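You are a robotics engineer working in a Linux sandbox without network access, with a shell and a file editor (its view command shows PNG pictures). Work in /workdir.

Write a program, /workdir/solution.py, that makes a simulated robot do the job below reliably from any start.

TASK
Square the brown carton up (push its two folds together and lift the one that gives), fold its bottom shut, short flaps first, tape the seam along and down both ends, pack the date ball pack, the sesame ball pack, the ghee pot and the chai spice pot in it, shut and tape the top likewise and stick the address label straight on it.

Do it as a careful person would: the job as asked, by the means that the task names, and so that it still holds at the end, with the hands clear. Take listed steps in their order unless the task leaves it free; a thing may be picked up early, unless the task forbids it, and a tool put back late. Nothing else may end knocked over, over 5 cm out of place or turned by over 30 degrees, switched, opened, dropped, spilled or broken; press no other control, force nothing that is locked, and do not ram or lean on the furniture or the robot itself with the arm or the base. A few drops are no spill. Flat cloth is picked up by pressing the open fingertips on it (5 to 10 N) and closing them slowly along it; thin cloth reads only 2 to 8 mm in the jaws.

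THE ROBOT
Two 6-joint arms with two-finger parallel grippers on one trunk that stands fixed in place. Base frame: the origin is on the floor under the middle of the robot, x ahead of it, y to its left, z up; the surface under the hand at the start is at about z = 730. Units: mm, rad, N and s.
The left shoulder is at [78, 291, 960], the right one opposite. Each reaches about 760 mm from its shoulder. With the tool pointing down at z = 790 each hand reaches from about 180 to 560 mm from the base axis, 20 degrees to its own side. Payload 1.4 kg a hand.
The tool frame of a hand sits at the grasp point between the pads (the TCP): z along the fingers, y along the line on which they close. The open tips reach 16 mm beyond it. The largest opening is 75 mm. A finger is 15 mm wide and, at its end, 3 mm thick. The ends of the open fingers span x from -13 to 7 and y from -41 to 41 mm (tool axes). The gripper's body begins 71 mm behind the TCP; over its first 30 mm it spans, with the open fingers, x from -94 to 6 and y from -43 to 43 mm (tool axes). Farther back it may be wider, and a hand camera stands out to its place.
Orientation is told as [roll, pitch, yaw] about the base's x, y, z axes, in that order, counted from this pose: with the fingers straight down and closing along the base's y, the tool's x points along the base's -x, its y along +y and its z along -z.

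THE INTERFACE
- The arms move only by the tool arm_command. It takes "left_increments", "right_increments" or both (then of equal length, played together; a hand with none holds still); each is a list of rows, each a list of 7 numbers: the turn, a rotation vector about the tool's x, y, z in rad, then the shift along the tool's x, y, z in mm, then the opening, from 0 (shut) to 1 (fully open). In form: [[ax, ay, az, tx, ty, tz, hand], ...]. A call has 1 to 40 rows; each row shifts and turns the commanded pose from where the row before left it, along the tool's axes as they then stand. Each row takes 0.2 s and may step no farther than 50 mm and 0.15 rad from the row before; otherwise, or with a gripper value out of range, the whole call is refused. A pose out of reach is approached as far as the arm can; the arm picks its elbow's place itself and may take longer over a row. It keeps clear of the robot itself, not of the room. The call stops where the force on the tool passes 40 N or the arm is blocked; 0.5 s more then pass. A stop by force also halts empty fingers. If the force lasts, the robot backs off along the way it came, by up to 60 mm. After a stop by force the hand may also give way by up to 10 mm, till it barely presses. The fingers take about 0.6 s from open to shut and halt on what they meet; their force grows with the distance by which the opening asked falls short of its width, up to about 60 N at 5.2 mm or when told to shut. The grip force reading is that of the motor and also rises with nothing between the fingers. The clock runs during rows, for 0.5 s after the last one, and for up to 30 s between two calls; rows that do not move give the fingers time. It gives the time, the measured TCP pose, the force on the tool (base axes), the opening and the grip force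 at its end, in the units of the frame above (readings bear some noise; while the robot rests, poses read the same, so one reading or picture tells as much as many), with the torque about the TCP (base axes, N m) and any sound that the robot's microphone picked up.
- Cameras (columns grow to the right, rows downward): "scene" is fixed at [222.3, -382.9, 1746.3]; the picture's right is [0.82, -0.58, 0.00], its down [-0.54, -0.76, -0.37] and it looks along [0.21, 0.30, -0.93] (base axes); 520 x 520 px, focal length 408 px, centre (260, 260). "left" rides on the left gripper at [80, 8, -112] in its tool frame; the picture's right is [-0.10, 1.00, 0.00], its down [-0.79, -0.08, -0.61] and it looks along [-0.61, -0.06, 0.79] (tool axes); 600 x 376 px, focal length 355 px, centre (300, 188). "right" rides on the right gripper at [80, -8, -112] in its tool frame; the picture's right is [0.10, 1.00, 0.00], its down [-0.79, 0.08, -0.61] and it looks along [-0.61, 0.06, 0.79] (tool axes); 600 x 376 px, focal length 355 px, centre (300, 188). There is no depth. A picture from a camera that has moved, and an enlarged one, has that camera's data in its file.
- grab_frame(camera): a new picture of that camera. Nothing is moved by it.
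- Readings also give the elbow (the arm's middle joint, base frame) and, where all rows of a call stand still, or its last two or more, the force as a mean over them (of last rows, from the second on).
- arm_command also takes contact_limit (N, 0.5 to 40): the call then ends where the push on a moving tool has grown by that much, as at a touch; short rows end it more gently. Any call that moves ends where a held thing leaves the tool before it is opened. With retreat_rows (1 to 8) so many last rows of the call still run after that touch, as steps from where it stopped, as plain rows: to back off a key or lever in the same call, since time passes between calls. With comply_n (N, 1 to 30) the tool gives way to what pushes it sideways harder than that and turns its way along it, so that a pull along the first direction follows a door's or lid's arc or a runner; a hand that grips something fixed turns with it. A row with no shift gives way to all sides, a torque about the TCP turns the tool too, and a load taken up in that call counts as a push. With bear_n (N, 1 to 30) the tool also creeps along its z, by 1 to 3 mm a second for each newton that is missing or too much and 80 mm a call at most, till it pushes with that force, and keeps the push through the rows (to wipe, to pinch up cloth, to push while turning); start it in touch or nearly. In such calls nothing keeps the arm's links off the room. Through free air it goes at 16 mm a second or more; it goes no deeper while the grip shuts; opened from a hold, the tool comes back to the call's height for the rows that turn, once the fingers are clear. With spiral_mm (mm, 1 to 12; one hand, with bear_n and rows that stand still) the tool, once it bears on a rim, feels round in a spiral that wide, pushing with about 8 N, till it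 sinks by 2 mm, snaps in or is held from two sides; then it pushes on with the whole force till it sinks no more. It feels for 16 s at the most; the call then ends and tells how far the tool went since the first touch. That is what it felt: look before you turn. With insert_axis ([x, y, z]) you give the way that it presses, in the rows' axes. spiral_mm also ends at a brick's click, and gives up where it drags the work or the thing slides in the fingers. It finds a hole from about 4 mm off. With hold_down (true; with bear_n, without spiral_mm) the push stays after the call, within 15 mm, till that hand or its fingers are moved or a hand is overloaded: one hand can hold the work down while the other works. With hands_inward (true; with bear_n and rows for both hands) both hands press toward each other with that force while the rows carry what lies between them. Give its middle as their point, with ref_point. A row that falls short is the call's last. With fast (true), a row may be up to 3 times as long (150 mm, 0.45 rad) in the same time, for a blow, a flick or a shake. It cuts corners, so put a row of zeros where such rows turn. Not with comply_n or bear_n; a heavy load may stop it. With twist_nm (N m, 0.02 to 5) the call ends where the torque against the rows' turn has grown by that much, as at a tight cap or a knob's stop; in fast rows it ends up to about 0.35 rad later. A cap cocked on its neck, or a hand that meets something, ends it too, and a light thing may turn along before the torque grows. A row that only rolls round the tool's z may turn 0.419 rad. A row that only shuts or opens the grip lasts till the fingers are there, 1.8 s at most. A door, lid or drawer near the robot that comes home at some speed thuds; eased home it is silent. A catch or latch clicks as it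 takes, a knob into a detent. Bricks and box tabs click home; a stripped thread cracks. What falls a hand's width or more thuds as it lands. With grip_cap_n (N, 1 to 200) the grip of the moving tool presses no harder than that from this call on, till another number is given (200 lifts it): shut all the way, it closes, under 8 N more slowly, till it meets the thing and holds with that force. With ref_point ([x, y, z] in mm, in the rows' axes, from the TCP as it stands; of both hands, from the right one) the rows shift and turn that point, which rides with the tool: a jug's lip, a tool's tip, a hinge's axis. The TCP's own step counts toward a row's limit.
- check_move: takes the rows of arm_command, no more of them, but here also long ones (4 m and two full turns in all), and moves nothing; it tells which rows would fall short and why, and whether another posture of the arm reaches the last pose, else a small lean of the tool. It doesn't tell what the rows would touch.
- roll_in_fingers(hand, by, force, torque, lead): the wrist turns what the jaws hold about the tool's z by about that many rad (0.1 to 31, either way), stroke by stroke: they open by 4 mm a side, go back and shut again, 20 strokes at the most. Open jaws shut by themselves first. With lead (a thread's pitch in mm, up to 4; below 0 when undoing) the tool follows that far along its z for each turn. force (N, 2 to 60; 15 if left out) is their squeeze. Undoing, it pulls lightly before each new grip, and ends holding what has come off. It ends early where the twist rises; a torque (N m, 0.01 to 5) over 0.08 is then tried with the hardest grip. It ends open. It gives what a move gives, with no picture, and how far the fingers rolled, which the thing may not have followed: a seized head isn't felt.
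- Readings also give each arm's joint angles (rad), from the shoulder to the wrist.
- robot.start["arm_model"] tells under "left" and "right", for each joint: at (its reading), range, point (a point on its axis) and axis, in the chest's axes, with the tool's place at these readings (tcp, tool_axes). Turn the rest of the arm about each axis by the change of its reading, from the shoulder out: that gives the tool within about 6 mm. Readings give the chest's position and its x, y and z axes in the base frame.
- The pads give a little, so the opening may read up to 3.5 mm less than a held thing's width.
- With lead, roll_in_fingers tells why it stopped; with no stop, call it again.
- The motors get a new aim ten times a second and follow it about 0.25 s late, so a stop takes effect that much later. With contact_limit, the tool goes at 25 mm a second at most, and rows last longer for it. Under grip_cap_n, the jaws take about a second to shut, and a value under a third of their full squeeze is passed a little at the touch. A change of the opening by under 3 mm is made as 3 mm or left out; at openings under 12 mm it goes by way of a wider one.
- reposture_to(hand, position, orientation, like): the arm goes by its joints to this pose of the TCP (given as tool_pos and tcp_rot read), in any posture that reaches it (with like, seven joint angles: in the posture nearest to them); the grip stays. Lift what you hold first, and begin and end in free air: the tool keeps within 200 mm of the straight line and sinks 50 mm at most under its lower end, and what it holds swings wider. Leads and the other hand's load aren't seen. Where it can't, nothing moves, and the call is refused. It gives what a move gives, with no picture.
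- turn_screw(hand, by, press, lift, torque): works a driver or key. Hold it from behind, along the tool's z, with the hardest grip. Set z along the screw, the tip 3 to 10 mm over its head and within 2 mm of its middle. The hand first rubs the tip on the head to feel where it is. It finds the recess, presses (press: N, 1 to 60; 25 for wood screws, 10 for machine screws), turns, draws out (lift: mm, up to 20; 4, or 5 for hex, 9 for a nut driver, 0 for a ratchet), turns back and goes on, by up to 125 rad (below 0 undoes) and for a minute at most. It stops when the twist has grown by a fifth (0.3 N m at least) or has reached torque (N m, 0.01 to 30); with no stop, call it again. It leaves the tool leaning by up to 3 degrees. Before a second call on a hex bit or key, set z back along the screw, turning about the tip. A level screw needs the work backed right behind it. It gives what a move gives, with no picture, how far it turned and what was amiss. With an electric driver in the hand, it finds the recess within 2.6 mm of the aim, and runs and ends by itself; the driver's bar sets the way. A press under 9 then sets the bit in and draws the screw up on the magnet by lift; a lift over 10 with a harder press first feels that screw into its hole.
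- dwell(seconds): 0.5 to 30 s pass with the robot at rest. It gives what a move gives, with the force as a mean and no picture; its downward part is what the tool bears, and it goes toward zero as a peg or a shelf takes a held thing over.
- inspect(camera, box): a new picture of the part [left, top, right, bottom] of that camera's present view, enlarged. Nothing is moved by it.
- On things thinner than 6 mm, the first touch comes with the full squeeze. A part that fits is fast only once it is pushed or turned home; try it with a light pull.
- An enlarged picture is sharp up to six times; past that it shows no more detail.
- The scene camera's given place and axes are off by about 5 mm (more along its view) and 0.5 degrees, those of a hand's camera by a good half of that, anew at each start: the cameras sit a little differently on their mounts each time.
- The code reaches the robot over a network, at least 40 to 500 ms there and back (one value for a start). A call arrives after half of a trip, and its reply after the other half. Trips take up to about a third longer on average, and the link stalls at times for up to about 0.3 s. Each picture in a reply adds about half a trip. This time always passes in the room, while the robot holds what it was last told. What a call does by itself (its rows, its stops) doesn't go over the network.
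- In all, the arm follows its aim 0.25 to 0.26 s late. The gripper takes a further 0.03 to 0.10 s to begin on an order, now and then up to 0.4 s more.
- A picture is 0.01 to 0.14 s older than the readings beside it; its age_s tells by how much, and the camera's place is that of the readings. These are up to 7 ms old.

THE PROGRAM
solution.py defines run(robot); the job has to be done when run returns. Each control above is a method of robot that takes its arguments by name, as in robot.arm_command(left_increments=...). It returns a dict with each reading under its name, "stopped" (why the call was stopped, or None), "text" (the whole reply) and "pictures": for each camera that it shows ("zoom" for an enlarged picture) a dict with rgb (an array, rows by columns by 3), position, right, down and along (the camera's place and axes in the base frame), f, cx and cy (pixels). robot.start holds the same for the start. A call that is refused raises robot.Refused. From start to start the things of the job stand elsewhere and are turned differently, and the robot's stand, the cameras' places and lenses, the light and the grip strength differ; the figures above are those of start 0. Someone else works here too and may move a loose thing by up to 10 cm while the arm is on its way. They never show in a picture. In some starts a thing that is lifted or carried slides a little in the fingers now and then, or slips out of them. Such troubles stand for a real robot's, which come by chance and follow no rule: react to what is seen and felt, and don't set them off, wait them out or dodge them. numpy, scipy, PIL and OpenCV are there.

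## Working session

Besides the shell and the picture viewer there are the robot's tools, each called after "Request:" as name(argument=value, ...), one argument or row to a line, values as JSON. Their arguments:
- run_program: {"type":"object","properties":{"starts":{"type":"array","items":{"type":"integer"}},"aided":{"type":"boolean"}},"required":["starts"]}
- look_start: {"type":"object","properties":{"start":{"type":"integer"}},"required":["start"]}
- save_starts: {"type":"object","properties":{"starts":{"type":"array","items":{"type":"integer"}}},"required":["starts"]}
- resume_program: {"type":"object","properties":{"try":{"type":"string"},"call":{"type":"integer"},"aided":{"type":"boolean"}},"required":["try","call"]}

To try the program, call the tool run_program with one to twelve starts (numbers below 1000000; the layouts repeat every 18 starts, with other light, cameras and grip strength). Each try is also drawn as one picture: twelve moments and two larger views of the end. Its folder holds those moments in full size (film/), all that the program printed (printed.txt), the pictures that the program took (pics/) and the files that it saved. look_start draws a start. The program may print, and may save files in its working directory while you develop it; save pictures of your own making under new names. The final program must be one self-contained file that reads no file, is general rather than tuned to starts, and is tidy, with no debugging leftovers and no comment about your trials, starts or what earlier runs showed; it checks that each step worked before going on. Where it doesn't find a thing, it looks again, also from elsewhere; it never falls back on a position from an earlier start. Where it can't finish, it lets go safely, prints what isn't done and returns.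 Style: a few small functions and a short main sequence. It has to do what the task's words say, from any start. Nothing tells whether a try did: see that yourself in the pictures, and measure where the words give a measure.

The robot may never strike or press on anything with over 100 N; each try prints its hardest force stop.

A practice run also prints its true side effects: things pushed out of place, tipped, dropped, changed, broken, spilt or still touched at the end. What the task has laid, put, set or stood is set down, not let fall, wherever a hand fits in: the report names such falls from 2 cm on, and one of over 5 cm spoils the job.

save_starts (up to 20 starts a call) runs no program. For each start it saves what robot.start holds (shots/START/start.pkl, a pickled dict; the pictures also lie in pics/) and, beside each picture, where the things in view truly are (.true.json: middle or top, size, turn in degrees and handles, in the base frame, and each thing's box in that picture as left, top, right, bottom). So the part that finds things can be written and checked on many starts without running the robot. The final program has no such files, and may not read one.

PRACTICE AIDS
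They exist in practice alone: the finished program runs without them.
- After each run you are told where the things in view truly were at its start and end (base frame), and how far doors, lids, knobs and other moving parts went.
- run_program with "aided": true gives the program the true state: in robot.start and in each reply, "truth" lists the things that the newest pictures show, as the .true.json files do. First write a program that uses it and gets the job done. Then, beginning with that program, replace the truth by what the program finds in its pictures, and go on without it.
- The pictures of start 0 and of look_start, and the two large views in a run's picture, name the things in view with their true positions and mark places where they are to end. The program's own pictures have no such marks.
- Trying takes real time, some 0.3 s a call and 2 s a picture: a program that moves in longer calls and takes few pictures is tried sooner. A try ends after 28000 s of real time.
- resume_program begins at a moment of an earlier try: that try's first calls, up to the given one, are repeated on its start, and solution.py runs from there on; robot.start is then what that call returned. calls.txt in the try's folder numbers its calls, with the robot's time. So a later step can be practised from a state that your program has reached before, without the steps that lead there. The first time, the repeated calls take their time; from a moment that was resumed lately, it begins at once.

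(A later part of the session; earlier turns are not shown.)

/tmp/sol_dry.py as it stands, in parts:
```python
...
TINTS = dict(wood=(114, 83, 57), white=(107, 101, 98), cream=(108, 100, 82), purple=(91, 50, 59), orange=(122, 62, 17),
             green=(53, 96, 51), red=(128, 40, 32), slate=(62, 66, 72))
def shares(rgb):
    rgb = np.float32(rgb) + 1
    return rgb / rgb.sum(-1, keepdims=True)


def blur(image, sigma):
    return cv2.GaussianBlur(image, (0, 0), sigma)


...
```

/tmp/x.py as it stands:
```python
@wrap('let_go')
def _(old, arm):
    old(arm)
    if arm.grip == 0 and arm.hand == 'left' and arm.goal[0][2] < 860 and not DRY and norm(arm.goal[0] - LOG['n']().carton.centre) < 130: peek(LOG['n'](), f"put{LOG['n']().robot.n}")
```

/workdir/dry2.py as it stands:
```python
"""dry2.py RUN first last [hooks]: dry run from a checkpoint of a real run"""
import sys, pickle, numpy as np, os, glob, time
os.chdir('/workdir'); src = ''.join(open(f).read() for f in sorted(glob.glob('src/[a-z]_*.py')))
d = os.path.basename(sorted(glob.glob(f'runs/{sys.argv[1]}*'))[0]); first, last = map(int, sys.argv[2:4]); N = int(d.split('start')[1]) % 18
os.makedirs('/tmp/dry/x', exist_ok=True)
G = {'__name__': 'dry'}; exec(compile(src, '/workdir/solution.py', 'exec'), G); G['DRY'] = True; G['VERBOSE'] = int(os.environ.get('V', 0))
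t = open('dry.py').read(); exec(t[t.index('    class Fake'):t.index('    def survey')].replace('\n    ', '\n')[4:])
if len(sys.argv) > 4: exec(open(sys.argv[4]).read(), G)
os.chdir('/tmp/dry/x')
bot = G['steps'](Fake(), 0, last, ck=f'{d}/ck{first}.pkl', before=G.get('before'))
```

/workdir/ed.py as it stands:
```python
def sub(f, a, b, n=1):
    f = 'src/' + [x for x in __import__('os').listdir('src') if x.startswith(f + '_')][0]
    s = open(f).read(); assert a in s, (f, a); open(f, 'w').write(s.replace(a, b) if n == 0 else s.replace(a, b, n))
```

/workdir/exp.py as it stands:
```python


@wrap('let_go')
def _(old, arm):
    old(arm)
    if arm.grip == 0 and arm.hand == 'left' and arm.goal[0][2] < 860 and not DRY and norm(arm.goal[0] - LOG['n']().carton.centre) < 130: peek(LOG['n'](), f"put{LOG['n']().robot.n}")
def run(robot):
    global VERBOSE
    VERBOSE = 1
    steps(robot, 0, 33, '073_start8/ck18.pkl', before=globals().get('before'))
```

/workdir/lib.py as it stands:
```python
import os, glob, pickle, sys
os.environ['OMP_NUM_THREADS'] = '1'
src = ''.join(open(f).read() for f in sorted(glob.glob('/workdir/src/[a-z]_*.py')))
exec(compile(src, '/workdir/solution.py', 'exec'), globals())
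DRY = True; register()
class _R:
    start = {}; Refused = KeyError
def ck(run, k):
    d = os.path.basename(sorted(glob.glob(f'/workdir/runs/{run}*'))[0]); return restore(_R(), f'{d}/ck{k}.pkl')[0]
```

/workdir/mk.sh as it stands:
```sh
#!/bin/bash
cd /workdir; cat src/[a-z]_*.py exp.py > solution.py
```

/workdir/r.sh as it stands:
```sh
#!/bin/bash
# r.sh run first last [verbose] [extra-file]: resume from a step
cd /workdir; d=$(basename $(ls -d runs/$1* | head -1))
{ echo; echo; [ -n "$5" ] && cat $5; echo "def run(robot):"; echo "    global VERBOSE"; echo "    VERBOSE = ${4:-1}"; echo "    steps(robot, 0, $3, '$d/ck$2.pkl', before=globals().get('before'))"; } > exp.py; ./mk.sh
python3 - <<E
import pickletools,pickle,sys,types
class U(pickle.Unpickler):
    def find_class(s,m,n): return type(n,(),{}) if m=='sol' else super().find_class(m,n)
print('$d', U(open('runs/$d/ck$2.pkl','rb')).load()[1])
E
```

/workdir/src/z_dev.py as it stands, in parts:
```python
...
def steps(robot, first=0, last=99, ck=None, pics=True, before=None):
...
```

```bash
cd /workdir && cat > t.py <<'E'
from lib import *
bot = ck('074', 22); np.set_printoptions(precision=2)
for f, cam, (u, v) in (('790_zoom', 'scene', (.5, .45)), ('791_left', 'left', (.47, .33)), ('793_zoom', 'scene', None)):
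    im = np.array(Image.open(glob.glob(f'runs/074*/pics/{f}.png')[0]).convert('RGB')); s = shares(blur(np.float32(im), 1.5) * bot.gains[cam]); m = (s[..., 1] > .45)
    print(f, m.sum(), np.median(im[m], 0), np.median(s[m], 0), bot.gains[cam])
print({k: shares(v) for k, v in TINTS.items()})
E
python3 t.py
```

```text
790_zoom 3911 [26. 61. 26.] [0.22 0.53 0.25] [0.96 1.01 1.09]
791_left 4894 [28. 73. 34.] [0.21 0.53 0.26] [1.02 0.97 1.  ]Traceback (most recent call last):
  File "/workdir/t.py", line 3, in <module>
    for f, cam, (u, v) in (('790_zoom', 'scene', (.5, .45)), ('791_left', 'left', (.47, .33)), ('793_zoom', 'scene', None)):
                ^^^^^^
TypeError: cannot unpack non-iterable NoneType object
```

```bash
cd /workdir && python3 - <<'E'
from ed import sub
sub('b', '''        colour = shares(blur(rgb, .8) * self.gain)
        tints = [np.exp(-((colour - shares(tint)) ** 2).sum(-1) / .004) - .1 for tint in TINTS.values()]
''', '''        colour, tints = shares(blur(rgb, .8) * self.gain) - 1 / 3, []
        for tint in shares(list(TINTS.values())) - 1 / 3:
            depth = np.clip(colour @ tint / (tint @ tint), 1, 1.35)         # colours deepen in shadow
            tints.append(np.exp(-((colour - depth[..., None] * tint) ** 2).sum(-1) / .004) - .1)
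''')
E
./r.sh 074 22 33 1 /tmp/x.py
```

```text
074_start8 716
```

Request:
resume_program(
  try="074_start8",
  call=716,
  aided=true,
)

```text
start 8: the program ran to its end; ended at 1950 s after 359 calls; force stops 0; side effects: none; picture: runs/075_start8/film.png
truly, at the start (base frame, mm): brown carton middle [397.0, -88.0, 732.0], turned -104.0 degrees; date ball pack middle [422.0, 142.0, 761.0], turned -153.0 degrees; brown carton inside top [354.0, -77.0, 808.0], turned -104.0 degrees; sesame ball pack middle [383.0, 217.0, 761.0], turned -153.0 degrees; ghee pot middle [380.0, 322.0, 763.0], turned -153.0 degrees; chai spice pot middle [300.0, 281.0, 761.0], turned -153.0 degrees; address label middle [612.0, 22.0, 805.0], turned -66.0 degrees; order board middle [376.0, 231.0, 736.0], turned -153.0 degrees; brown carton front bottom flap middle [311.0, -66.0, 732.0], turned to 0.0 degrees (shut 90.0, open 0.0); brown carton left bottom flap middle [323.0, -33.0, 738.0], turned to 0.0 degrees (shut 90.0, open 0.0); brown carton left wall middle [405.0, -54.0, 738.0], turned to 2.0 degrees (shut 90.0, open 0.0); brown carton back bottom flap middle [273.0, -211.0, 741.0], turned to 0.0 degrees (shut 90.0, open 0.0); brown carton back wall middle [360.0, -233.0, 741.0], turned to 178.0 degrees (shut 90.0, open 0.0); brown carton left top flap middle [488.0, -75.0, 738.0], turned to 0.0 degrees (shut 90.0, open 0.0); brown carton front top flap middle [483.0, -110.0, 732.0], turned to 0.0 degrees (shut 90.0, open 0.0); brown carton back top flap middle [446.0, -255.0, 741.0], turned to 0.0 degrees (shut 90.0, open 0.0)
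truly, at the end (base frame, mm): brown carton middle [493.0, -56.0, 782.0], turned -46.0 degrees; address label middle [452.0, -81.0, 835.0], turned -134.0 degrees; order board middle [376.0, 231.0, 736.0], turned -153.0 degrees
truly, parts that move: brown carton front bottom flap turns from 90 (shut) to 0 (open) degrees: 0 at the start, 0 to 90.1 on the way, 90 at the end; brown carton left bottom flap turns from 90 (shut) to 0 (open) degrees: 0 at the start, 0 to 89.8 on the way, 89.7 at the end; brown carton left wall turns from 90 (shut) to 0 (open) degrees: 2 at the start, 2 to 88.8 on the way, 88.8 at the end; brown carton back bottom flap turns from 90 (shut) to 0 (open) degrees: 0 at the start, 0 to 90.1 on the way, 90 at the end; brown carton back wall turns from 90 (shut) to 0 (open) degrees: 178 at the start, 91.2 to 178 on the way, 91.2 at the end; brown carton left top flap turns from 90 (shut) to 0 (open) degrees: 0 at the start, 0 to 104.5 on the way, 89.8 at the end; brown carton front top flap turns from 90 (shut) to 0 (open) degrees: 0 at the start, 0 to 90.3 on the way, 90.1 at the end; brown carton back top flap turns from 90 (shut) to 0 (open) degrees: 0 at the start, 0 to 90.7 on the way, 89.8 at the end
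r[0 0 0] w88.7 up[59 93 1 0] dn[90 90 ? ?]
       date  [ 25  33 -26] y2 t0
       sesam [ 25 -40 -26] y1 t0
       ghee  [ 8 28 14] y38 t0
       chai  [  9 -31  12] y20 t0
  see 803 carton sure 2.2 [ 432 -110  782  132] moved [ 0 -1  0 -1]
#24 look @799 t1460 cpu 1 m 0.25 s 999 g 22 
  see 808 carton sure 2.1 [ 432 -110  782  133] moved [-1  0  0  0]
  T 808  c[ 440 -107  782] d[-4 -8  0] r[0 0 0] w88.7 up[59 93 1 0] dn[90 ? 90 90]
       date  [ 25  33 -26] y1 t0
       sesam [ 25 -39 -26] y0 t0
       ghee  [ 8 28 14] y37 t0
       chai  [  9 -31  12] y19 t0
#25 fold the near flap @803 t1516 cpu 3 m 0.15 s -2r[352 -99 885] g 25 
  T 840 s25 c[ 442 -109  782] d[-6 -9  0] r[0 0 0] w88.8 up[98 93 90 0] dn[90 ? 90 90]
       date  [ 25  33 -26] y2 t0
       sesam [ 26 -40 -26] y1 t0
       ghee  [ 8 28 14] y37 t0
       chai  [  8 -31  12] y19 t0
#26 fold the far flap @840 t1556 cpu 3 m 0.30 s 6 g 19 
  T 870 s26 c[ 438 -110  782] d[-5 -5  0] r[0 0 1] w88.8 up[88 93 53 45] dn[90 ? 90 90]
       date  [ 25  33 -26] y1 t0
       sesam [ 25 -39 -26] y0 t0
       ghee  [ 8 28 14] y37 t0
       chai  [  8 -31  12] y19 t0
  see 874 carton sure 2.1 [ 429 -112  782  134] moved [-2 -2  0  2]
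#27 look @870 t1574 cpu 1 m 0.17 s 999 g 36 
#28 straighten @874 t1574 cpu 0 m 9.00 s 999 g 999 
  see 879 tape g sure 2.9 [ 357 -507  759   25] moved [0 0 0 1]
  see 892 carton sure 1.9 [ 429 -114  782  134] moved [ 0 -2  0 -1]
  T 892  c[ 438 -110  782] d[-4 -9  0] r[0 0 0] w88.8 up[88 93 53 45] dn[90 ? ? 90]
       date  [ 25  33 -26] y1 t0
       sesam [ 25 -39 -26] y0 t0
       ghee  [ 7 28 14] y37 t0
       chai  [  8 -31  12] y19 t0
  !! 934 heard: rip, rip
  !! 941 heard: rip, rip
  !! 945 heard: rip, rip
  !! 972 heard: snap
#29 tape @874 t1766 cpu 10 m 0.25 s 3 g 25  rips 17 snaps 1
  see 985 carton sure 1.9 [ 429 -112  782  135] moved [0 2 0 1]
#30 look @984 t1766 cpu 1 m 9.00 s 999 g 999 
  see 990 tape g sure 3.0 [ 366 -504  759   24] moved [ 8  3  0 -1]
#31 gun back @985 t1800 cpu 3 m 0.27 s 999 g 50 
  T 1006 s31 c[ 438 -111  782] d[-6 -7  0] r[ 0  0 -1] w88.8 up[? 93 90 ?] dn[? 90 90 ?]
       date  [ 25  33 -26] y1 t0
       sesam [ 26 -40 -26] y1 t0
       ghee  [ 8 27 14] y37 t0
       chai  [  9 -32  12] y19 t0
  see 1008 carton sure 2.0 [ 429 -112  782  135] moved [0 0 0 0]
#32 look @1006 t1807 cpu 1 m 0.25 s 999 g 33 
  see 1013 label sure 2.5 [605  21 805  25] moved [0 0 0 1] true-seen [7 1 0] -1
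#33 label @1008 t1950 cpu 8 m 0.15 s 2 g 22 
END 34 @ 1075
```

View /workdir/runs/075_start8/film.png

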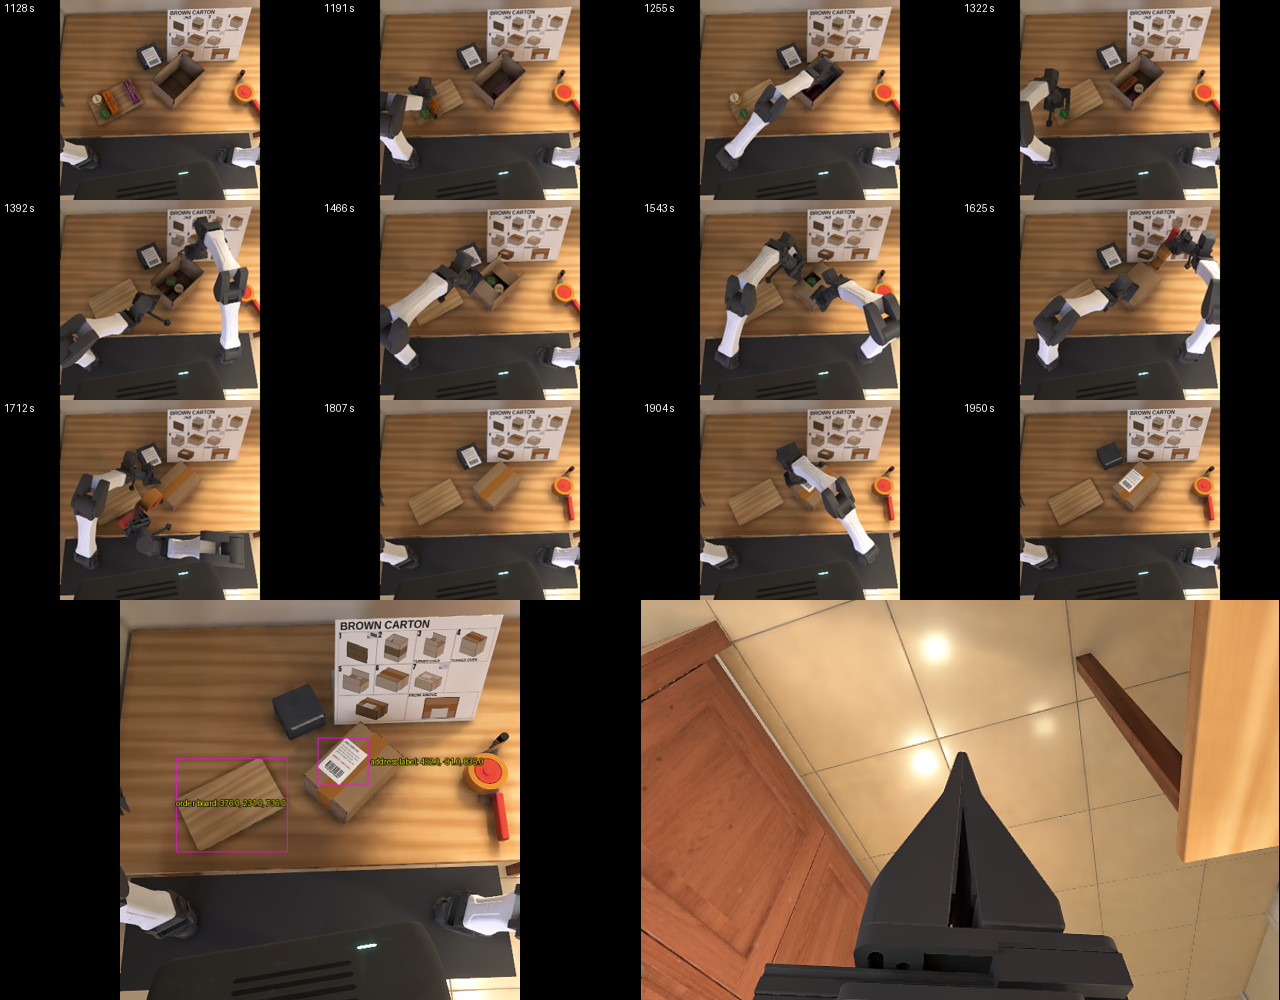

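```bash
cd /workdir
python3 - <<'E'
from ed import sub
sub('z', '''LOG = {'m': 9, 's': 999}
''', '''LOG = {'m': 9, 's': 999}
import builtins


def print(*a, loud=False):
    if DRY or loud: builtins.print(*a)
    if not DRY:
        with open('log.txt', 'a') as f: builtins.print(*a, file=f)
''')
sub('z', "not in ('<lambda>', '_')][1:]); ok = False", "not in ('<lambda>', '_')][1:], 'step', k, loud=True); ok = False")
sub('z', "print(traceback.format_exc()[-900:]); ok = False", "print(traceback.format_exc()[-700:], loud=True); ok = False")
sub('z', "print('END', k + 1, '@', bot.robot.n)", "print('END', k + 1, '@', bot.robot.n, loud=True)")
E
cat > f.sh <<'E'
#!/bin/bash
# f.sh last [extra]: fresh run
cd /workdir; { echo; echo; [ -n "$2" ] && cat $2; echo "def run(robot):"; echo "    steps(robot, 0, $1, before=globals().get('before'))"; } > exp.py; ./mk.sh
E
chmod +x f.sh; ./f.sh 99
(V=-1 OMP_NUM_THREADS=1 nice python3 dry.py 0-40 $(seq 0 17) > /tmp/dry_all.txt 2>&1 &)
```

```text
(no output)
```

Request:
run_program(
  starts=[0,2,6,7,12,13],
  aided=true,
)

```text
start 0: the program ran to its end; ended at 694 s after 295 calls; force stops 0; side effects: none; picture: runs/076_start0/film.png
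truly, at the start (base frame, mm): brown carton middle [407.0, -113.0, 732.0], turned -91.0 degrees; date ball pack middle [558.0, 227.0, 761.0], turned -75.0 degrees; brown carton inside top [362.0, -112.0, 808.0], turned -91.0 degrees; sesame ball pack middle [476.0, 205.0, 761.0], turned -75.0 degrees; ghee pot middle [373.0, 224.0, 763.0], turned -75.0 degrees; chai spice pot middle [396.0, 137.0, 761.0], turned -75.0 degrees; address label middle [694.0, -15.0, 805.0], turned -72.0 degrees; brown carton left bottom flap middle [323.0, -77.0, 738.0], turned to 0.0 degrees (shut 90.0, open 0.0); brown carton front bottom flap middle [318.0, -112.0, 732.0], turned to 0.0 degrees (shut 90.0, open 0.0); brown carton left wall middle [408.0, -78.0, 738.0], turned to 2.0 degrees (shut 90.0, open 0.0); brown carton back bottom flap middle [316.0, -262.0, 741.0], turned to 0.0 degrees (shut 90.0, open 0.0); brown carton back wall middle [405.0, -263.0, 741.0], turned to 178.0 degrees (shut 90.0, open 0.0); brown carton left top flap middle [493.0, -79.0, 738.0], turned to 0.0 degrees (shut 90.0, open 0.0); brown carton front top flap middle [496.0, -115.0, 732.0], turned to 0.0 degrees (shut 90.0, open 0.0); order board middle [461.0, 201.0, 736.0], turned -75.0 degrees; brown carton back top flap middle [493.0, -265.0, 741.0], turned to 0.0 degrees (shut 90.0, open 0.0)
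truly, at the end (base frame, mm): brown carton middle [351.0, -64.0, 856.0], turned -5.0 degrees; date ball pack middle [558.0, 227.0, 761.0], turned -75.0 degrees; brown carton inside top [358.0, 13.0, 901.0], turned -5.0 degrees; sesame ball pack middle [476.0, 205.0, 761.0], turned -75.0 degrees; ghee pot middle [373.0, 224.0, 763.0], turned -75.0 degrees; address label middle [694.0, -15.0, 805.0], turned -72.0 degrees; brown carton back bottom flap middle [396.0, 84.0, 945.0], turned to -1.2 degrees (shut 90.0, open 0.0); brown carton back wall middle [396.0, 83.0, 856.0], turned to 102.0 degrees (shut 90.0, open 0.0); order board middle [461.0, 201.0, 736.0], turned -75.0 degrees; brown carton left bottom flap middle [278.0, 16.0, 938.0], turned to 25.3 degrees (shut 90.0, open 0.0); brown carton left wall middle [262.0, 21.0, 856.0], turned to 78.0 degrees (shut 90.0, open 0.0); brown carton back top flap middle [396.0, 83.0, 768.0], turned to 1.2 degrees (shut 90.0, open 0.0); brown carton left top flap middle [262.0, 20.0, 772.0], turned to 0.2 degrees (shut 90.0, open 0.0); brown carton right bottom flap middle [484.0, -1.0, 941.0], turned to 1.4 degrees (shut 90.0, open 0.0)
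truly, parts that move: brown carton left bottom flap turns from 90 (shut) to 0 (open) degrees: 0 at the start, 0 to 77.4 on the way, 25.3 at the end; brown carton front bottom flap turns from 90 (shut) to 0 (open) degrees: 0 at the start, -7.9 to 0.2 on the way, -3.1 at the end; brown carton left wall turns from 90 (shut) to 0 (open) degrees: 2 at the start, 2 to 135 on the way, 78 at the end; brown carton back bottom flap turns from 90 (shut) to 0 (open) degrees: 0 at the start, -9.4 to 0 on the way, -1.2 at the end; brown carton back wall turns from 90 (shut) to 0 (open) degrees: 178 at the start, 45 to 178 on the way, 102 at the end; brown carton left top flap turns from 90 (shut) to 0 (open) degrees: 0 at the start, 0 to 0.3 on the way, 0.2 at the end; brown carton front top flap turns from 90 (shut) to 0 (open) degrees: 0 at the start, 0 to 0.6 on the way, 0.3 at the end; brown carton back top flap turns from 90 (shut) to 0 (open) degrees: 0 at the start, 0 to 1.2 on the way, 1.2 at the end
  FAILED the carton does not stay in its place ['fold_short_flaps:1257', 'approach:862'] step 8

start 2: the program ran to its end; ended at 571 s after 252 calls; force stops 1, the hardest at 40 N; side effects: none; picture: runs/076_start2/film.png
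truly, at the start (base frame, mm): brown carton middle [380.0, -145.0, 732.0], turned -90.0 degrees; date ball pack middle [314.0, 105.0, 761.0], turned 176.0 degrees; brown carton inside top [335.0, -145.0, 808.0], turned -90.0 degrees; sesame ball pack middle [319.0, 190.0, 761.0], turned 176.0 degrees; ghee pot middle [370.0, 282.0, 763.0], turned 176.0 degrees; chai spice pot middle [280.0, 288.0, 761.0], turned 176.0 degrees; address label middle [594.0, -20.0, 805.0], turned -90.0 degrees; order board middle [320.0, 205.0, 736.0], turned 176.0 degrees; brown carton left bottom flap middle [295.0, -110.0, 738.0], turned to 0.0 degrees (shut 90.0, open 0.0); brown carton front bottom flap middle [291.0, -145.0, 732.0], turned to 0.0 degrees (shut 90.0, open 0.0); brown carton left wall middle [380.0, -110.0, 738.0], turned to 2.0 degrees (shut 90.0, open 0.0); brown carton left top flap middle [465.0, -110.0, 738.0], turned to 0.0 degrees (shut 90.0, open 0.0); brown carton back bottom flap middle [291.0, -295.0, 741.0], turned to 0.0 degrees (shut 90.0, open 0.0); brown carton front top flap middle [469.0, -145.0, 732.0], turned to 0.0 degrees (shut 90.0, open 0.0); brown carton back wall middle [380.0, -295.0, 741.0], turned to 178.0 degrees (shut 90.0, open 0.0); label feeder middle [620.0, -20.0, 767.0], turned -90.0 degrees
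truly, at the end (base frame, mm): brown carton middle [401.0, -131.0, 732.0], turned -75.0 degrees; date ball pack middle [314.0, 105.0, 761.0], turned 176.0 degrees; sesame ball pack middle [319.0, 190.0, 761.0], turned 176.0 degrees; ghee pot middle [370.0, 282.0, 763.0], turned 176.0 degrees; chai spice pot middle [280.0, 288.0, 761.0], turned 176.0 degrees; address label middle [594.0, -20.0, 805.0], turned -90.0 degrees; brown carton back top flap middle [485.0, -101.0, 885.0], turned to 0.0 degrees (shut 90.0, open 0.0); brown carton left top flap middle [453.0, 2.0, 809.0], turned to 0.6 degrees (shut 90.0, open 0.0); brown carton back wall middle [399.0, -125.0, 885.0], turned to 87.5 degrees (shut 90.0, open 0.0); brown carton left wall middle [371.0, -20.0, 809.0], turned to 92.5 degrees (shut 90.0, open 0.0); brown carton back bottom flap middle [313.0, -148.0, 886.0], turned to -1.3 degrees (shut 90.0, open 0.0); brown carton left bottom flap middle [296.0, -56.0, 809.0], turned to 24.0 degrees (shut 90.0, open 0.0); order board middle [320.0, 205.0, 736.0], turned 176.0 degrees; label feeder middle [620.0, -20.0, 767.0], turned -90.0 degrees; brown carton front top flap middle [487.0, -108.0, 732.0], turned to 0.1 degrees (shut 90.0, open 0.0); brown carton right top flap middle [511.0, -213.0, 809.0], turned to -0.0 degrees (shut 90.0, open 0.0)
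truly, parts that move: brown carton left bottom flap turns from 90 (shut) to 0 (open) degrees: 0 at the start, 0 to 80.6 on the way, 24 at the end; brown carton front bottom flap turns from 90 (shut) to 0 (open) degrees: 0 at the start, 0 to 0.3 on the way, 0.3 at the end; brown carton left wall turns from 90 (shut) to 0 (open) degrees: 2 at the start, 2 to 135 on the way, 92.5 at the end; brown carton left top flap turns from 90 (shut) to 0 (open) degrees: 0 at the start, 0 to 0.7 on the way, 0.6 at the end; brown carton back bottom flap turns from 90 (shut) to 0 (open) degrees: 0 at the start, -7.4 to 0 on the way, -1.3 at the end; brown carton front top flap turns from 90 (shut) to 0 (open) degrees: 0 at the start, 0 to 0.1 on the way, 0.1 at the end; brown carton back wall turns from 90 (shut) to 0 (open) degrees: 178 at the start, 45 to 178 on the way, 87.5 at the end; brown carton back top flap turns from 90 (shut) to 0 (open) degrees: 0 at the start, 0 to 0 on the way, 0 at the end
  FAILED the carton is not to be seen ['stand_up:1167', 'locate:847'] step 6

start 6: the program ran to its end; ended at 396 s after 168 calls; force stops 0; side effects: none; picture: runs/076_start6/film.png
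truly, at the start (base frame, mm): date ball pack middle [455.0, 229.0, 761.0], turned -12.0 degrees; brown carton inside top [306.0, -179.0, 808.0], turned -81.0 degrees; sesame ball pack middle [437.0, 146.0, 761.0], turned -12.0 degrees; ghee pot middle [373.0, 62.0, 763.0], turned -12.0 degrees; chai spice pot middle [462.0, 43.0, 761.0], turned -12.0 degrees; address label middle [635.0, -10.0, 805.0], turned -70.0 degrees; brown carton left wall middle [344.0, -137.0, 738.0], turned to 2.0 degrees (shut 90.0, open 0.0); brown carton left top flap middle [428.0, -123.0, 738.0], turned to 0.0 degrees (shut 90.0, open 0.0); brown carton left bottom flap middle [261.0, -151.0, 738.0], turned to 0.0 degrees (shut 90.0, open 0.0); brown carton front top flap middle [438.0, -157.0, 732.0], turned to 0.0 degrees (shut 90.0, open 0.0); brown carton front bottom flap middle [262.0, -187.0, 732.0], turned to 0.0 degrees (shut 90.0, open 0.0); brown carton back wall middle [375.0, -320.0, 741.0], turned to 178.0 degrees (shut 90.0, open 0.0); brown carton back top flap middle [462.0, -305.0, 741.0], turned to 0.0 degrees (shut 90.0, open 0.0); brown carton back bottom flap middle [287.0, -334.0, 741.0], turned to 0.0 degrees (shut 90.0, open 0.0); brown carton right wall middle [381.0, -355.0, 734.0], turned to 2.0 degrees (shut 90.0, open 0.0); brown carton right top flap middle [464.0, -340.0, 734.0], turned to -0.0 degrees (shut 90.0, open 0.0)
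truly, at the end (base frame, mm): brown carton middle [349.0, -170.0, 732.0], turned -80.0 degrees; date ball pack middle [455.0, 229.0, 761.0], turned -12.0 degrees; brown carton inside top [305.0, -177.0, 808.0], turned -80.0 degrees; sesame ball pack middle [437.0, 146.0, 761.0], turned -12.0 degrees; ghee pot middle [373.0, 62.0, 763.0], turned -12.0 degrees; chai spice pot middle [462.0, 43.0, 761.0], turned -12.0 degrees; address label middle [635.0, -10.0, 805.0], turned -70.0 degrees; order board middle [434.0, 131.0, 736.0], turned -12.0 degrees; brown carton right bottom flap middle [296.0, -366.0, 734.0], turned to -0.0 degrees (shut 90.0, open 0.0); brown carton back bottom flap middle [287.0, -332.0, 741.0], turned to 0.0 degrees (shut 90.0, open 0.0)
truly, parts that move: brown carton left wall turns from 90 (shut) to 0 (open) degrees: 2 at the start, 2 to 2 on the way, 2 at the end; brown carton left top flap turns from 90 (shut) to 0 (open) degrees: 0 at the start, 0 to 0 on the way, 0 at the end; brown carton left bottom flap turns from 90 (shut) to 0 (open) degrees: 0 at the start, 0 to 0 on the way, 0 at the end; brown carton front top flap turns from 90 (shut) to 0 (open) degrees: 0 at the start, 0 to 0 on the way, 0 at the end; brown carton front bottom flap turns from 90 (shut) to 0 (open) degrees: 0 at the start, 0 to 0 on the way, 0 at the end; brown carton back wall turns from 90 (shut) to 0 (open) degrees: 178 at the start, 178 to 178 on the way, 178 at the end; brown carton back top flap turns from 90 (shut) to 0 (open) degrees: 0 at the start, 0 to 0 on the way, 0 at the end; brown carton back bottom flap turns from 90 (shut) to 0 (open) degrees: 0 at the start, 0 to 0 on the way, 0 at the end
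  FAILED the carton does not stay in its place ['lay_ready:1153', 'drag:1145', 'lead:1123', 'approach:862'] step 3

start 7: the program ran to its end; ended at 2145 s after 1000 calls; force stops 0; side effects: none; picture: runs/076_start7/film.png
truly, at the start (base frame, mm): brown carton middle [392.0, -111.0, 732.0], turned -111.0 degrees; date ball pack middle [320.0, 127.0, 761.0], turned 161.0 degrees; brown carton inside top [350.0, -95.0, 808.0], turned -111.0 degrees; sesame ball pack middle [347.0, 208.0, 761.0], turned 161.0 degrees; ghee pot middle [421.0, 283.0, 763.0], turned 161.0 degrees; chai spice pot middle [335.0, 312.0, 761.0], turned 161.0 degrees; address label middle [632.0, 49.0, 805.0], turned -104.0 degrees; brown carton left bottom flap middle [325.0, -48.0, 738.0], turned to 0.0 degrees (shut 90.0, open 0.0); brown carton front bottom flap middle [309.0, -80.0, 732.0], turned to 0.0 degrees (shut 90.0, open 0.0); brown carton left wall middle [404.0, -78.0, 738.0], turned to 2.0 degrees (shut 90.0, open 0.0); brown carton back bottom flap middle [255.0, -220.0, 741.0], turned to 0.0 degrees (shut 90.0, open 0.0); brown carton back wall middle [339.0, -251.0, 741.0], turned to 178.0 degrees (shut 90.0, open 0.0); brown carton right bottom flap middle [247.0, -254.0, 734.0], turned to -0.0 degrees (shut 90.0, open 0.0); brown carton left top flap middle [484.0, -108.0, 738.0], turned to 0.0 degrees (shut 90.0, open 0.0); brown carton front top flap middle [475.0, -143.0, 732.0], turned to 0.0 degrees (shut 90.0, open 0.0); brown carton right wall middle [326.0, -284.0, 734.0], turned to 2.0 degrees (shut 90.0, open 0.0)
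truly, at the end (base frame, mm): brown carton middle [497.0, -27.0, 782.0], turned -43.0 degrees; address label middle [457.0, -60.0, 835.0], turned -133.0 degrees; order board middle [352.0, 222.0, 736.0], turned 161.0 degrees
truly, parts that move: brown carton left bottom flap turns from 90 (shut) to 0 (open) degrees: 0 at the start, 0 to 108.2 on the way, 89.7 at the end; brown carton front bottom flap turns from 90 (shut) to 0 (open) degrees: 0 at the start, -4.5 to 90.8 on the way, 90 at the end; brown carton left wall turns from 90 (shut) to 0 (open) degrees: 2 at the start, 2 to 135 on the way, 87.5 at the end; brown carton back bottom flap turns from 90 (shut) to 0 (open) degrees: 0 at the start, -3.8 to 90.3 on the way, 90 at the end; brown carton back wall turns from 90 (shut) to 0 (open) degrees: 178 at the start, 45 to 178 on the way, 92.5 at the end; brown carton right bottom flap turns from 90 (shut) to 0 (open) degrees: -0 at the start, -0 to 169.8 on the way, 89.7 at the end; brown carton left top flap turns from 90 (shut) to 0 (open) degrees: 0 at the start, 0 to 105.1 on the way, 89.9 at the end; brown carton front top flap turns from 90 (shut) to 0 (open) degrees: 0 at the start, -3.8 to 90.4 on the way, 90.2 at the end
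END 34 @ 1000

start 12: the program ran to its end; ended at 910 s after 491 calls; force stops 0; side effects: post carton back bottom is still touched; post gun is still touched; picture: runs/076_start12/film.png
truly, at the start (base frame, mm): date ball pack middle [545.0, 310.0, 761.0], turned -17.0 degrees; brown carton inside top [459.0, -127.0, 808.0], turned -97.0 degrees; sesame ball pack middle [520.0, 229.0, 761.0], turned -17.0 degrees; ghee pot middle [448.0, 152.0, 763.0], turned -17.0 degrees; chai spice pot middle [534.0, 125.0, 761.0], turned -17.0 degrees; address label middle [716.0, 37.0, 805.0], turned -78.0 degrees; brown carton left bottom flap middle [423.0, -87.0, 738.0], turned to 0.0 degrees (shut 90.0, open 0.0); brown carton front bottom flap middle [415.0, -122.0, 732.0], turned to 0.0 degrees (shut 90.0, open 0.0); brown carton back bottom flap middle [396.0, -270.0, 741.0], turned to 0.0 degrees (shut 90.0, open 0.0); brown carton left wall middle [507.0, -98.0, 738.0], turned to 2.0 degrees (shut 90.0, open 0.0); brown carton back wall middle [484.0, -281.0, 741.0], turned to 178.0 degrees (shut 90.0, open 0.0); brown carton left top flap middle [591.0, -108.0, 738.0], turned to 0.0 degrees (shut 90.0, open 0.0); brown carton front top flap middle [591.0, -143.0, 732.0], turned to 0.0 degrees (shut 90.0, open 0.0); brown carton back top flap middle [573.0, -292.0, 741.0], turned to 0.0 degrees (shut 90.0, open 0.0); order board middle [515.0, 214.0, 736.0], turned -17.0 degrees
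truly, at the end (base frame, mm): brown carton middle [395.0, -161.0, 856.0], turned -44.0 degrees; date ball pack middle [545.0, 310.0, 761.0], turned -17.0 degrees; brown carton inside top [448.0, -106.0, 901.0], turned -44.0 degrees; sesame ball pack middle [520.0, 229.0, 761.0], turned -17.0 degrees; ghee pot middle [448.0, 152.0, 763.0], turned -17.0 degrees; chai spice pot middle [534.0, 125.0, 761.0], turned -17.0 degrees; address label middle [716.0, 37.0, 805.0], turned -78.0 degrees; red tape gun middle [340.0, 11.0, 1032.0], turned -44.0 degrees; brown carton left bottom flap middle [396.0, -58.0, 903.0], turned to 89.9 degrees (shut 90.0, open 0.0); brown carton back bottom flap middle [480.0, -82.0, 907.0], turned to 90.2 degrees (shut 90.0, open 0.0); brown carton back wall middle [506.0, -55.0, 856.0], turned to 92.6 degrees (shut 90.0, open 0.0); brown carton left wall middle [370.0, -30.0, 856.0], turned to 87.4 degrees (shut 90.0, open 0.0); brown carton front bottom flap middle [421.0, -134.0, 907.0], turned to 90.3 degrees (shut 90.0, open 0.0); brown carton right bottom flap middle [505.0, -158.0, 901.0], turned to 94.0 degrees (shut 90.0, open 0.0); brown carton back top flap middle [506.0, -55.0, 768.0], turned to 0.1 degrees (shut 90.0, open 0.0); brown carton left top flap middle [370.0, -30.0, 771.0], turned to 0.0 degrees (shut 90.0, open 0.0)
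truly, parts that move: brown carton left bottom flap turns from 90 (shut) to 0 (open) degrees: 0 at the start, 0 to 106.6 on the way, 89.9 at the end; brown carton front bottom flap turns from 90 (shut) to 0 (open) degrees: 0 at the start, -3.2 to 90.7 on the way, 90.3 at the end; brown carton back bottom flap turns from 90 (shut) to 0 (open) degrees: 0 at the start, -3.5 to 90.3 on the way, 90.2 at the end; brown carton left wall turns from 90 (shut) to 0 (open) degrees: 2 at the start, 2 to 135 on the way, 87.4 at the end; brown carton back wall turns from 90 (shut) to 0 (open) degrees: 178 at the start, 45 to 178 on the way, 92.6 at the end; brown carton left top flap turns from 90 (shut) to 0 (open) degrees: 0 at the start, 0 to 0 on the way, 0 at the end; brown carton front top flap turns from 90 (shut) to 0 (open) degrees: 0 at the start, -0.1 to 2.9 on the way, 0.9 at the end; brown carton back top flap turns from 90 (shut) to 0 (open) degrees: 0 at the start, -0.4 to 2.1 on the way, 0.1 at the end
  FAILED a hand is held up ['tape_seam:1466', 'follow:722'] step 14

start 13: the program ran to its end; ended at 492 s after 182 calls; force stops 0; side effects: none; picture: runs/076_start13/film.png
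truly, at the start (base frame, mm): brown carton middle [442.0, -160.0, 732.0], turned -64.0 degrees; date ball pack middle [489.0, 282.0, 761.0], turned -15.0 degrees; brown carton inside top [402.0, -180.0, 808.0], turned -64.0 degrees; sesame ball pack middle [467.0, 200.0, 761.0], turned -15.0 degrees; ghee pot middle [399.0, 119.0, 763.0], turned -15.0 degrees; chai spice pot middle [486.0, 96.0, 761.0], turned -15.0 degrees; address label middle [648.0, -33.0, 805.0], turned -97.0 degrees; brown carton left bottom flap middle [350.0, -166.0, 738.0], turned to 0.0 degrees (shut 90.0, open 0.0); brown carton front bottom flap middle [362.0, -199.0, 732.0], turned to 0.0 degrees (shut 90.0, open 0.0); brown carton left wall middle [427.0, -129.0, 738.0], turned to 2.0 degrees (shut 90.0, open 0.0); brown carton left top flap middle [503.0, -92.0, 738.0], turned to 0.0 degrees (shut 90.0, open 0.0); brown carton back bottom flap middle [427.0, -334.0, 741.0], turned to 0.0 degrees (shut 90.0, open 0.0); brown carton front top flap middle [522.0, -122.0, 732.0], turned to 0.0 degrees (shut 90.0, open 0.0); brown carton back wall middle [507.0, -295.0, 741.0], turned to 178.0 degrees (shut 90.0, open 0.0); brown carton back top flap middle [587.0, -257.0, 741.0], turned to 0.0 degrees (shut 90.0, open 0.0); order board middle [464.0, 185.0, 736.0], turned -15.0 degrees
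truly, at the end (base frame, mm): brown carton middle [416.0, -54.0, 732.0], turned -78.0 degrees; date ball pack middle [481.0, 320.0, 761.0], turned -11.0 degrees; brown carton inside top [373.0, -64.0, 808.0], turned -78.0 degrees; sesame ball pack middle [466.0, 236.0, 761.0], turned -10.0 degrees; ghee pot middle [404.0, 151.0, 763.0], turned -10.0 degrees; chai spice pot middle [492.0, 135.0, 761.0], turned -10.0 degrees; address label middle [648.0, -33.0, 805.0], turned -97.0 degrees; brown carton left bottom flap middle [326.0, -39.0, 738.0], turned to 0.0 degrees (shut 90.0, open 0.0); brown carton left wall middle [409.0, -20.0, 738.0], turned to 2.0 degrees (shut 90.0, open 0.0); brown carton front bottom flap middle [329.0, -74.0, 732.0], turned to 0.1 degrees (shut 90.0, open 0.0); order board middle [463.0, 223.0, 736.0], turned -10.0 degrees; brown carton left top flap middle [491.0, -2.0, 738.0], turned to 0.0 degrees (shut 90.0, open 0.0); brown carton front top flap middle [503.0, -35.0, 732.0], turned to 0.0 degrees (shut 90.0, open 0.0); brown carton back bottom flap middle [362.0, -220.0, 741.0], turned to 0.0 degrees (shut 90.0, open 0.0); brown carton back wall middle [449.0, -201.0, 741.0], turned to 178.0 degrees (shut 90.0, open 0.0); brown carton right bottom flap middle [373.0, -253.0, 734.0], turned to -0.0 degrees (shut 90.0, open 0.0)
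truly, parts that move: brown carton left bottom flap turns from 90 (shut) to 0 (open) degrees: 0 at the start, 0 to 0 on the way, 0 at the end; brown carton front bottom flap turns from 90 (shut) to 0 (open) degrees: 0 at the start, 0 to 0.1 on the way, 0.1 at the end; brown carton left wall turns from 90 (shut) to 0 (open) degrees: 2 at the start, 2 to 2 on the way, 2 at the end; brown carton left top flap turns from 90 (shut) to 0 (open) degrees: 0 at the start, 0 to 0 on the way, 0 at the end; brown carton back bottom flap turns from 90 (shut) to 0 (open) degrees: 0 at the start, 0 to 0 on the way, 0 at the end; brown carton front top flap turns from 90 (shut) to 0 (open) degrees: 0 at the start, 0 to 0 on the way, 0 at the end; brown carton back wall turns from 90 (shut) to 0 (open) degrees: 178 at the start, 178 to 178 on the way, 178 at the end; brown carton back top flap turns from 90 (shut) to 0 (open) degrees: 0 at the start, 0 to 0 on the way, 0 at the end
  FAILED the carton is not to be seen ['lay_ready:1153', 'drag:1145', 'lead:1123', 'approach:856', 'locate:847'] step 3
```

```bash
cat /tmp/dry_all.txt
```

```text
=== layout 0
#14 tape @184 t592 cpu 5 m -0.25l[461  40 932] s 1 g 29 <<< rips 0 snaps 0
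END 34 @ 566
station [ 450. -100.  136.] real 95
=== layout 1
#14 tape @185 t600 cpu 4 m -0.11l[452 -87 925] s 0 g 16 <<< rips 0 snaps 0
#18 date ball pack @272 t693 cpu 1 m 0.18 s -20l[ 413 -297  782] g 35 <<<
#19 sesame ball pack @293 t732 cpu 1 m 0.11 s -20l[ 458 -271  782] g 19 <<<
  FAILED a hand is held up ['pull_packs:1553', 'follow:722'] step 20
    321  l [ 441.7 -298.   876.3] e [-15.8  24.2  -5.7] [ 0.  0. -0.] F [ 4.7 -7.9 -9.4] o 56.0
    321  r [ -31.8 -527.1  970. ] e [0.  0.1 0. ] [ 0. -0.  0.] F [ 0.  0. -0.] o 0
#20 pull @314 t742 cpu 1 m -0.18l[ 458 -322  882] s 9 g 16 <<<
station [ 410. -240.  120.] real 65
=== layout 2
#4 crease left @47 t175 cpu 3 m 0.19 s -9l[295 -65 789] g 28 <<<
#16 turn over @249 t633 cpu 8 m 0.01r[ 579 -171  899] s -7r[ 579 -171  899] g 27 <<<
#18 date ball pack @270 t670 cpu 0 m 0.13 s -10l[ 469 -195  888] g 25 <<<
#19 sesame ball pack @291 t707 cpu 1 m 0.08 s -10l[ 515 -151  888] g 33 <<<
#20 pull @312 t726 cpu 0 m 0.25 s -9l[ 497 -179  758] g 42 <<<
END 34 @ 565
station [ 450. -130.  134.] real 101
=== layout 3
#1 square the carton @2 t89 cpu 1 m 0.19 s -13r[ 262 -468  742] g 55 <<<
#4 crease left @50 t172 cpu 3 m 0.12 s -18l[ 271 -157  789] g 18 <<<
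#18 date ball pack @274 t680 cpu 0 m 0.15 s -11l[ 455 -265  781] g 35 <<<
#19 sesame ball pack @295 t719 cpu 0 m 0.14 s -11l[ 499 -231  781] g 20 <<<
  FAILED a hand is held up ['pull_packs:1553', 'follow:722'] step 20
    326  l [ 488.3 -260.8  758.2] e [-13.9  18.8   0.2] [0. 0. 0.] F [  6.1  -7.1 -11. ] o 56.0
    326  r [ -31.8 -527.1  970. ] e [0.  0.1 0. ] [ 0. -0.  0.] F [ 0.  0. -0.] o 0
#20 pull @316 t735 cpu 0 m -0.18l[ 502 -280  758] s -8l[ 502 -280  758] g 16 <<<
station [ 440. -200.  128.] real 65
=== layout 4
#1 square the carton @2 t90 cpu 1 m 0.08 s -10r[ 528 -387  741] g 54 <<<
#14 tape @184 t595 cpu 5 m -0.25l[461  40 932] s 1 g 30 <<< rips 0 snaps 0
END 34 @ 565
station [ 450. -100.  136.] real 99
=== layout 5
#14 tape @186 t598 cpu 5 m -0.25l[461  40 932] s 1 g 19 <<< rips 0 snaps 0
  FAILED the date ball pack does not stay in its place ['pack:1525', 'approach:862'] step 18
    285  l [536.4 141.  812.9] e [-0.  0.  0.] [ 0.  0. -0.] F [  3.6  -4.7 -11.4] o 62.0
    285  r [ -31.8 -527.1  970. ] e [0.  0.1 0. ] [ 0. -0.  0.] F [ 0.  0. -0.] o 0
#18 date ball pack @273 t674 cpu 1 m -0.18l[536 141 813] s 999 g 33 <<<
station [ 450. -100.  136.] real 50
=== layout 6
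#14 tape @185 t599 cpu 5 m -0.15l[475 -85 930] s -1l[ 465 -133  911] g 21 <<< rips 0 snaps 0
#18 date ball pack @272 t691 cpu 0 m 0.31 s -11l[ 446 -252  884] g 24 <<<
#19 sesame ball pack @293 t729 cpu 0 m 0.31 s -11l[ 484 -224  884] g 26 <<<
#20 pull @314 t749 cpu 0 m 0.07 s -15l[ 470 -245  758] g 24 <<<
END 34 @ 567
station [ 430. -190.  126.] real 67
=== layout 7
#14 tape @185 t589 cpu 5 m -0.25l[461  40 932] s 1 g 25 <<< rips 0 snaps 0
END 34 @ 567
station [ 450. -100.  136.] real 71
=== layout 8
#14 tape @185 t590 cpu 5 m -0.25l[461  40 932] s 1 g 22 <<< rips 0 snaps 0
END 34 @ 566
station [ 450. -100.  136.] real 74
=== layout 9
#1 square the carton @2 t90 cpu 1 m 0.12 s -8r[ 480 -502  741] g 55 <<<
#14 tape @184 t602 cpu 6 m -0.25l[461  40 932] s 1 g 27 <<< rips 0 snaps 0
END 34 @ 566
station [ 450. -100.  136.] real 73
=== layout 10
#0 survey @0 t7 cpu 0 m 0.03l[ 246  387 1010] s 999 g -6l[238 485 974] <<<
#14 tape @185 t586 cpu 5 m -0.25l[461  40 932] s 1 g 21 <<< rips 0 snaps 0
  FAILED the date ball pack does not stay in its place ['pack:1525', 'approach:862'] step 18
    284  l [557.  188.8 823.9] e [-0.  0.  0.] [ 0.  0. -0.] F [  3.3  -4.1 -10.6] o 62.0
    284  r [ -31.8 -527.1  970. ] e [0.  0.1 0. ] [ 0. -0.  0.] F [ 0.  0. -0.] o 0
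#18 date ball pack @272 t661 cpu 1 m -0.18l[557 189 824] s 999 g 36 <<<
station [ 450. -100.  136.] real 46
=== layout 11
#16 turn over @252 t639 cpu 9 m 0.01r[ 579 -171  899] s -7r[ 579 -171  899] g 27 <<<
#18 date ball pack @273 t679 cpu 1 m 0.13 s -10l[ 469 -195  888] g 29 <<<
#19 sesame ball pack @294 t718 cpu 1 m 0.08 s -10l[ 515 -151  888] g 18 <<<
#20 pull @315 t737 cpu 0 m 0.25 s -9l[ 497 -179  758] g 42 <<<
#33 label @517 t1282 cpu 5 m 0.14 s -8l[533 -21 809] g 21 <<<
END 34 @ 568
station [ 450. -130.  134.] real 68
=== layout 12
#1 square the carton @2 t89 cpu 1 m -0.01r[ 487 -274  964] s 24 g 57 <<<
#14 tape @186 t600 cpu 7 m -0.25l[461  40 932] s 1 g 24 <<< rips 0 snaps 0
END 34 @ 567
station [ 450. -100.  136.] real 75
=== layout 13
#14 tape @182 t592 cpu 6 m -0.25l[461  40 932] s 1 g 30 <<< rips 0 snaps 0
END 34 @ 564
station [ 450. -100.  136.] real 72
=== layout 14
#1 square the carton @2 t92 cpu 1 m -0.15r[ 526 -216  961] s 11 g 54 <<<
#14 tape @184 t600 cpu 7 m -0.25l[461  40 932] s 1 g 25 <<< rips 0 snaps 0
END 34 @ 566
station [ 450. -100.  136.] real 76
=== layout 15
#14 tape @185 t596 cpu 6 m -0.25l[461  40 932] s 1 g 30 <<< rips 0 snaps 0
END 34 @ 567
station [ 450. -100.  136.] real 71
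=== layout 16
  FAILED a hand is held up ['pack:1534', 'follow:722'] step 18
    290  l [ 436.1 -211.   790. ] e [-45.9  69.3  -8.1] [ 0.  0. -0.] F [  3.8  -2.6 -10.1] o 41.0
    290  r [ -31.8 -527.1  970. ] e [0.  0.1 0. ] [ 0. -0.  0.] F [ 0.  0. -0.] o 0
#18 date ball pack @274 t685 cpu 0 m -0.19l[ 482 -280  798] s -32l[ 477 -279  846] g 39 <<<
station [ 480. -230.  128.] real 39
=== layout 17
#1 square the carton @2 t91 cpu 1 m -0.00r[ 482 -355  964] s 8 g 58 <<<
#18 date ball pack @272 t686 cpu 0 m 0.15 s -11l[ 455 -265  781] g 34 <<<
#19 sesame ball pack @293 t725 cpu 0 m 0.14 s -11l[ 499 -231  781] g 28 <<<
  FAILED a hand is held up ['pull_packs:1553', 'follow:722'] step 20
    324  l [ 488.3 -260.8  758.2] e [-13.9  18.8   0.2] [0. 0. 0.] F [  6.1  -7.1 -11. ] o 56.0
    324  r [ -31.8 -527.1  970. ] e [0.  0.1 0. ] [ 0. -0.  0.] F [ 0.  0. -0.] o 0
#20 pull @314 t741 cpu 0 m -0.18l[ 502 -280  758] s -8l[ 502 -280  758] g 16 <<<
station [ 440. -200.  128.] real 39
```

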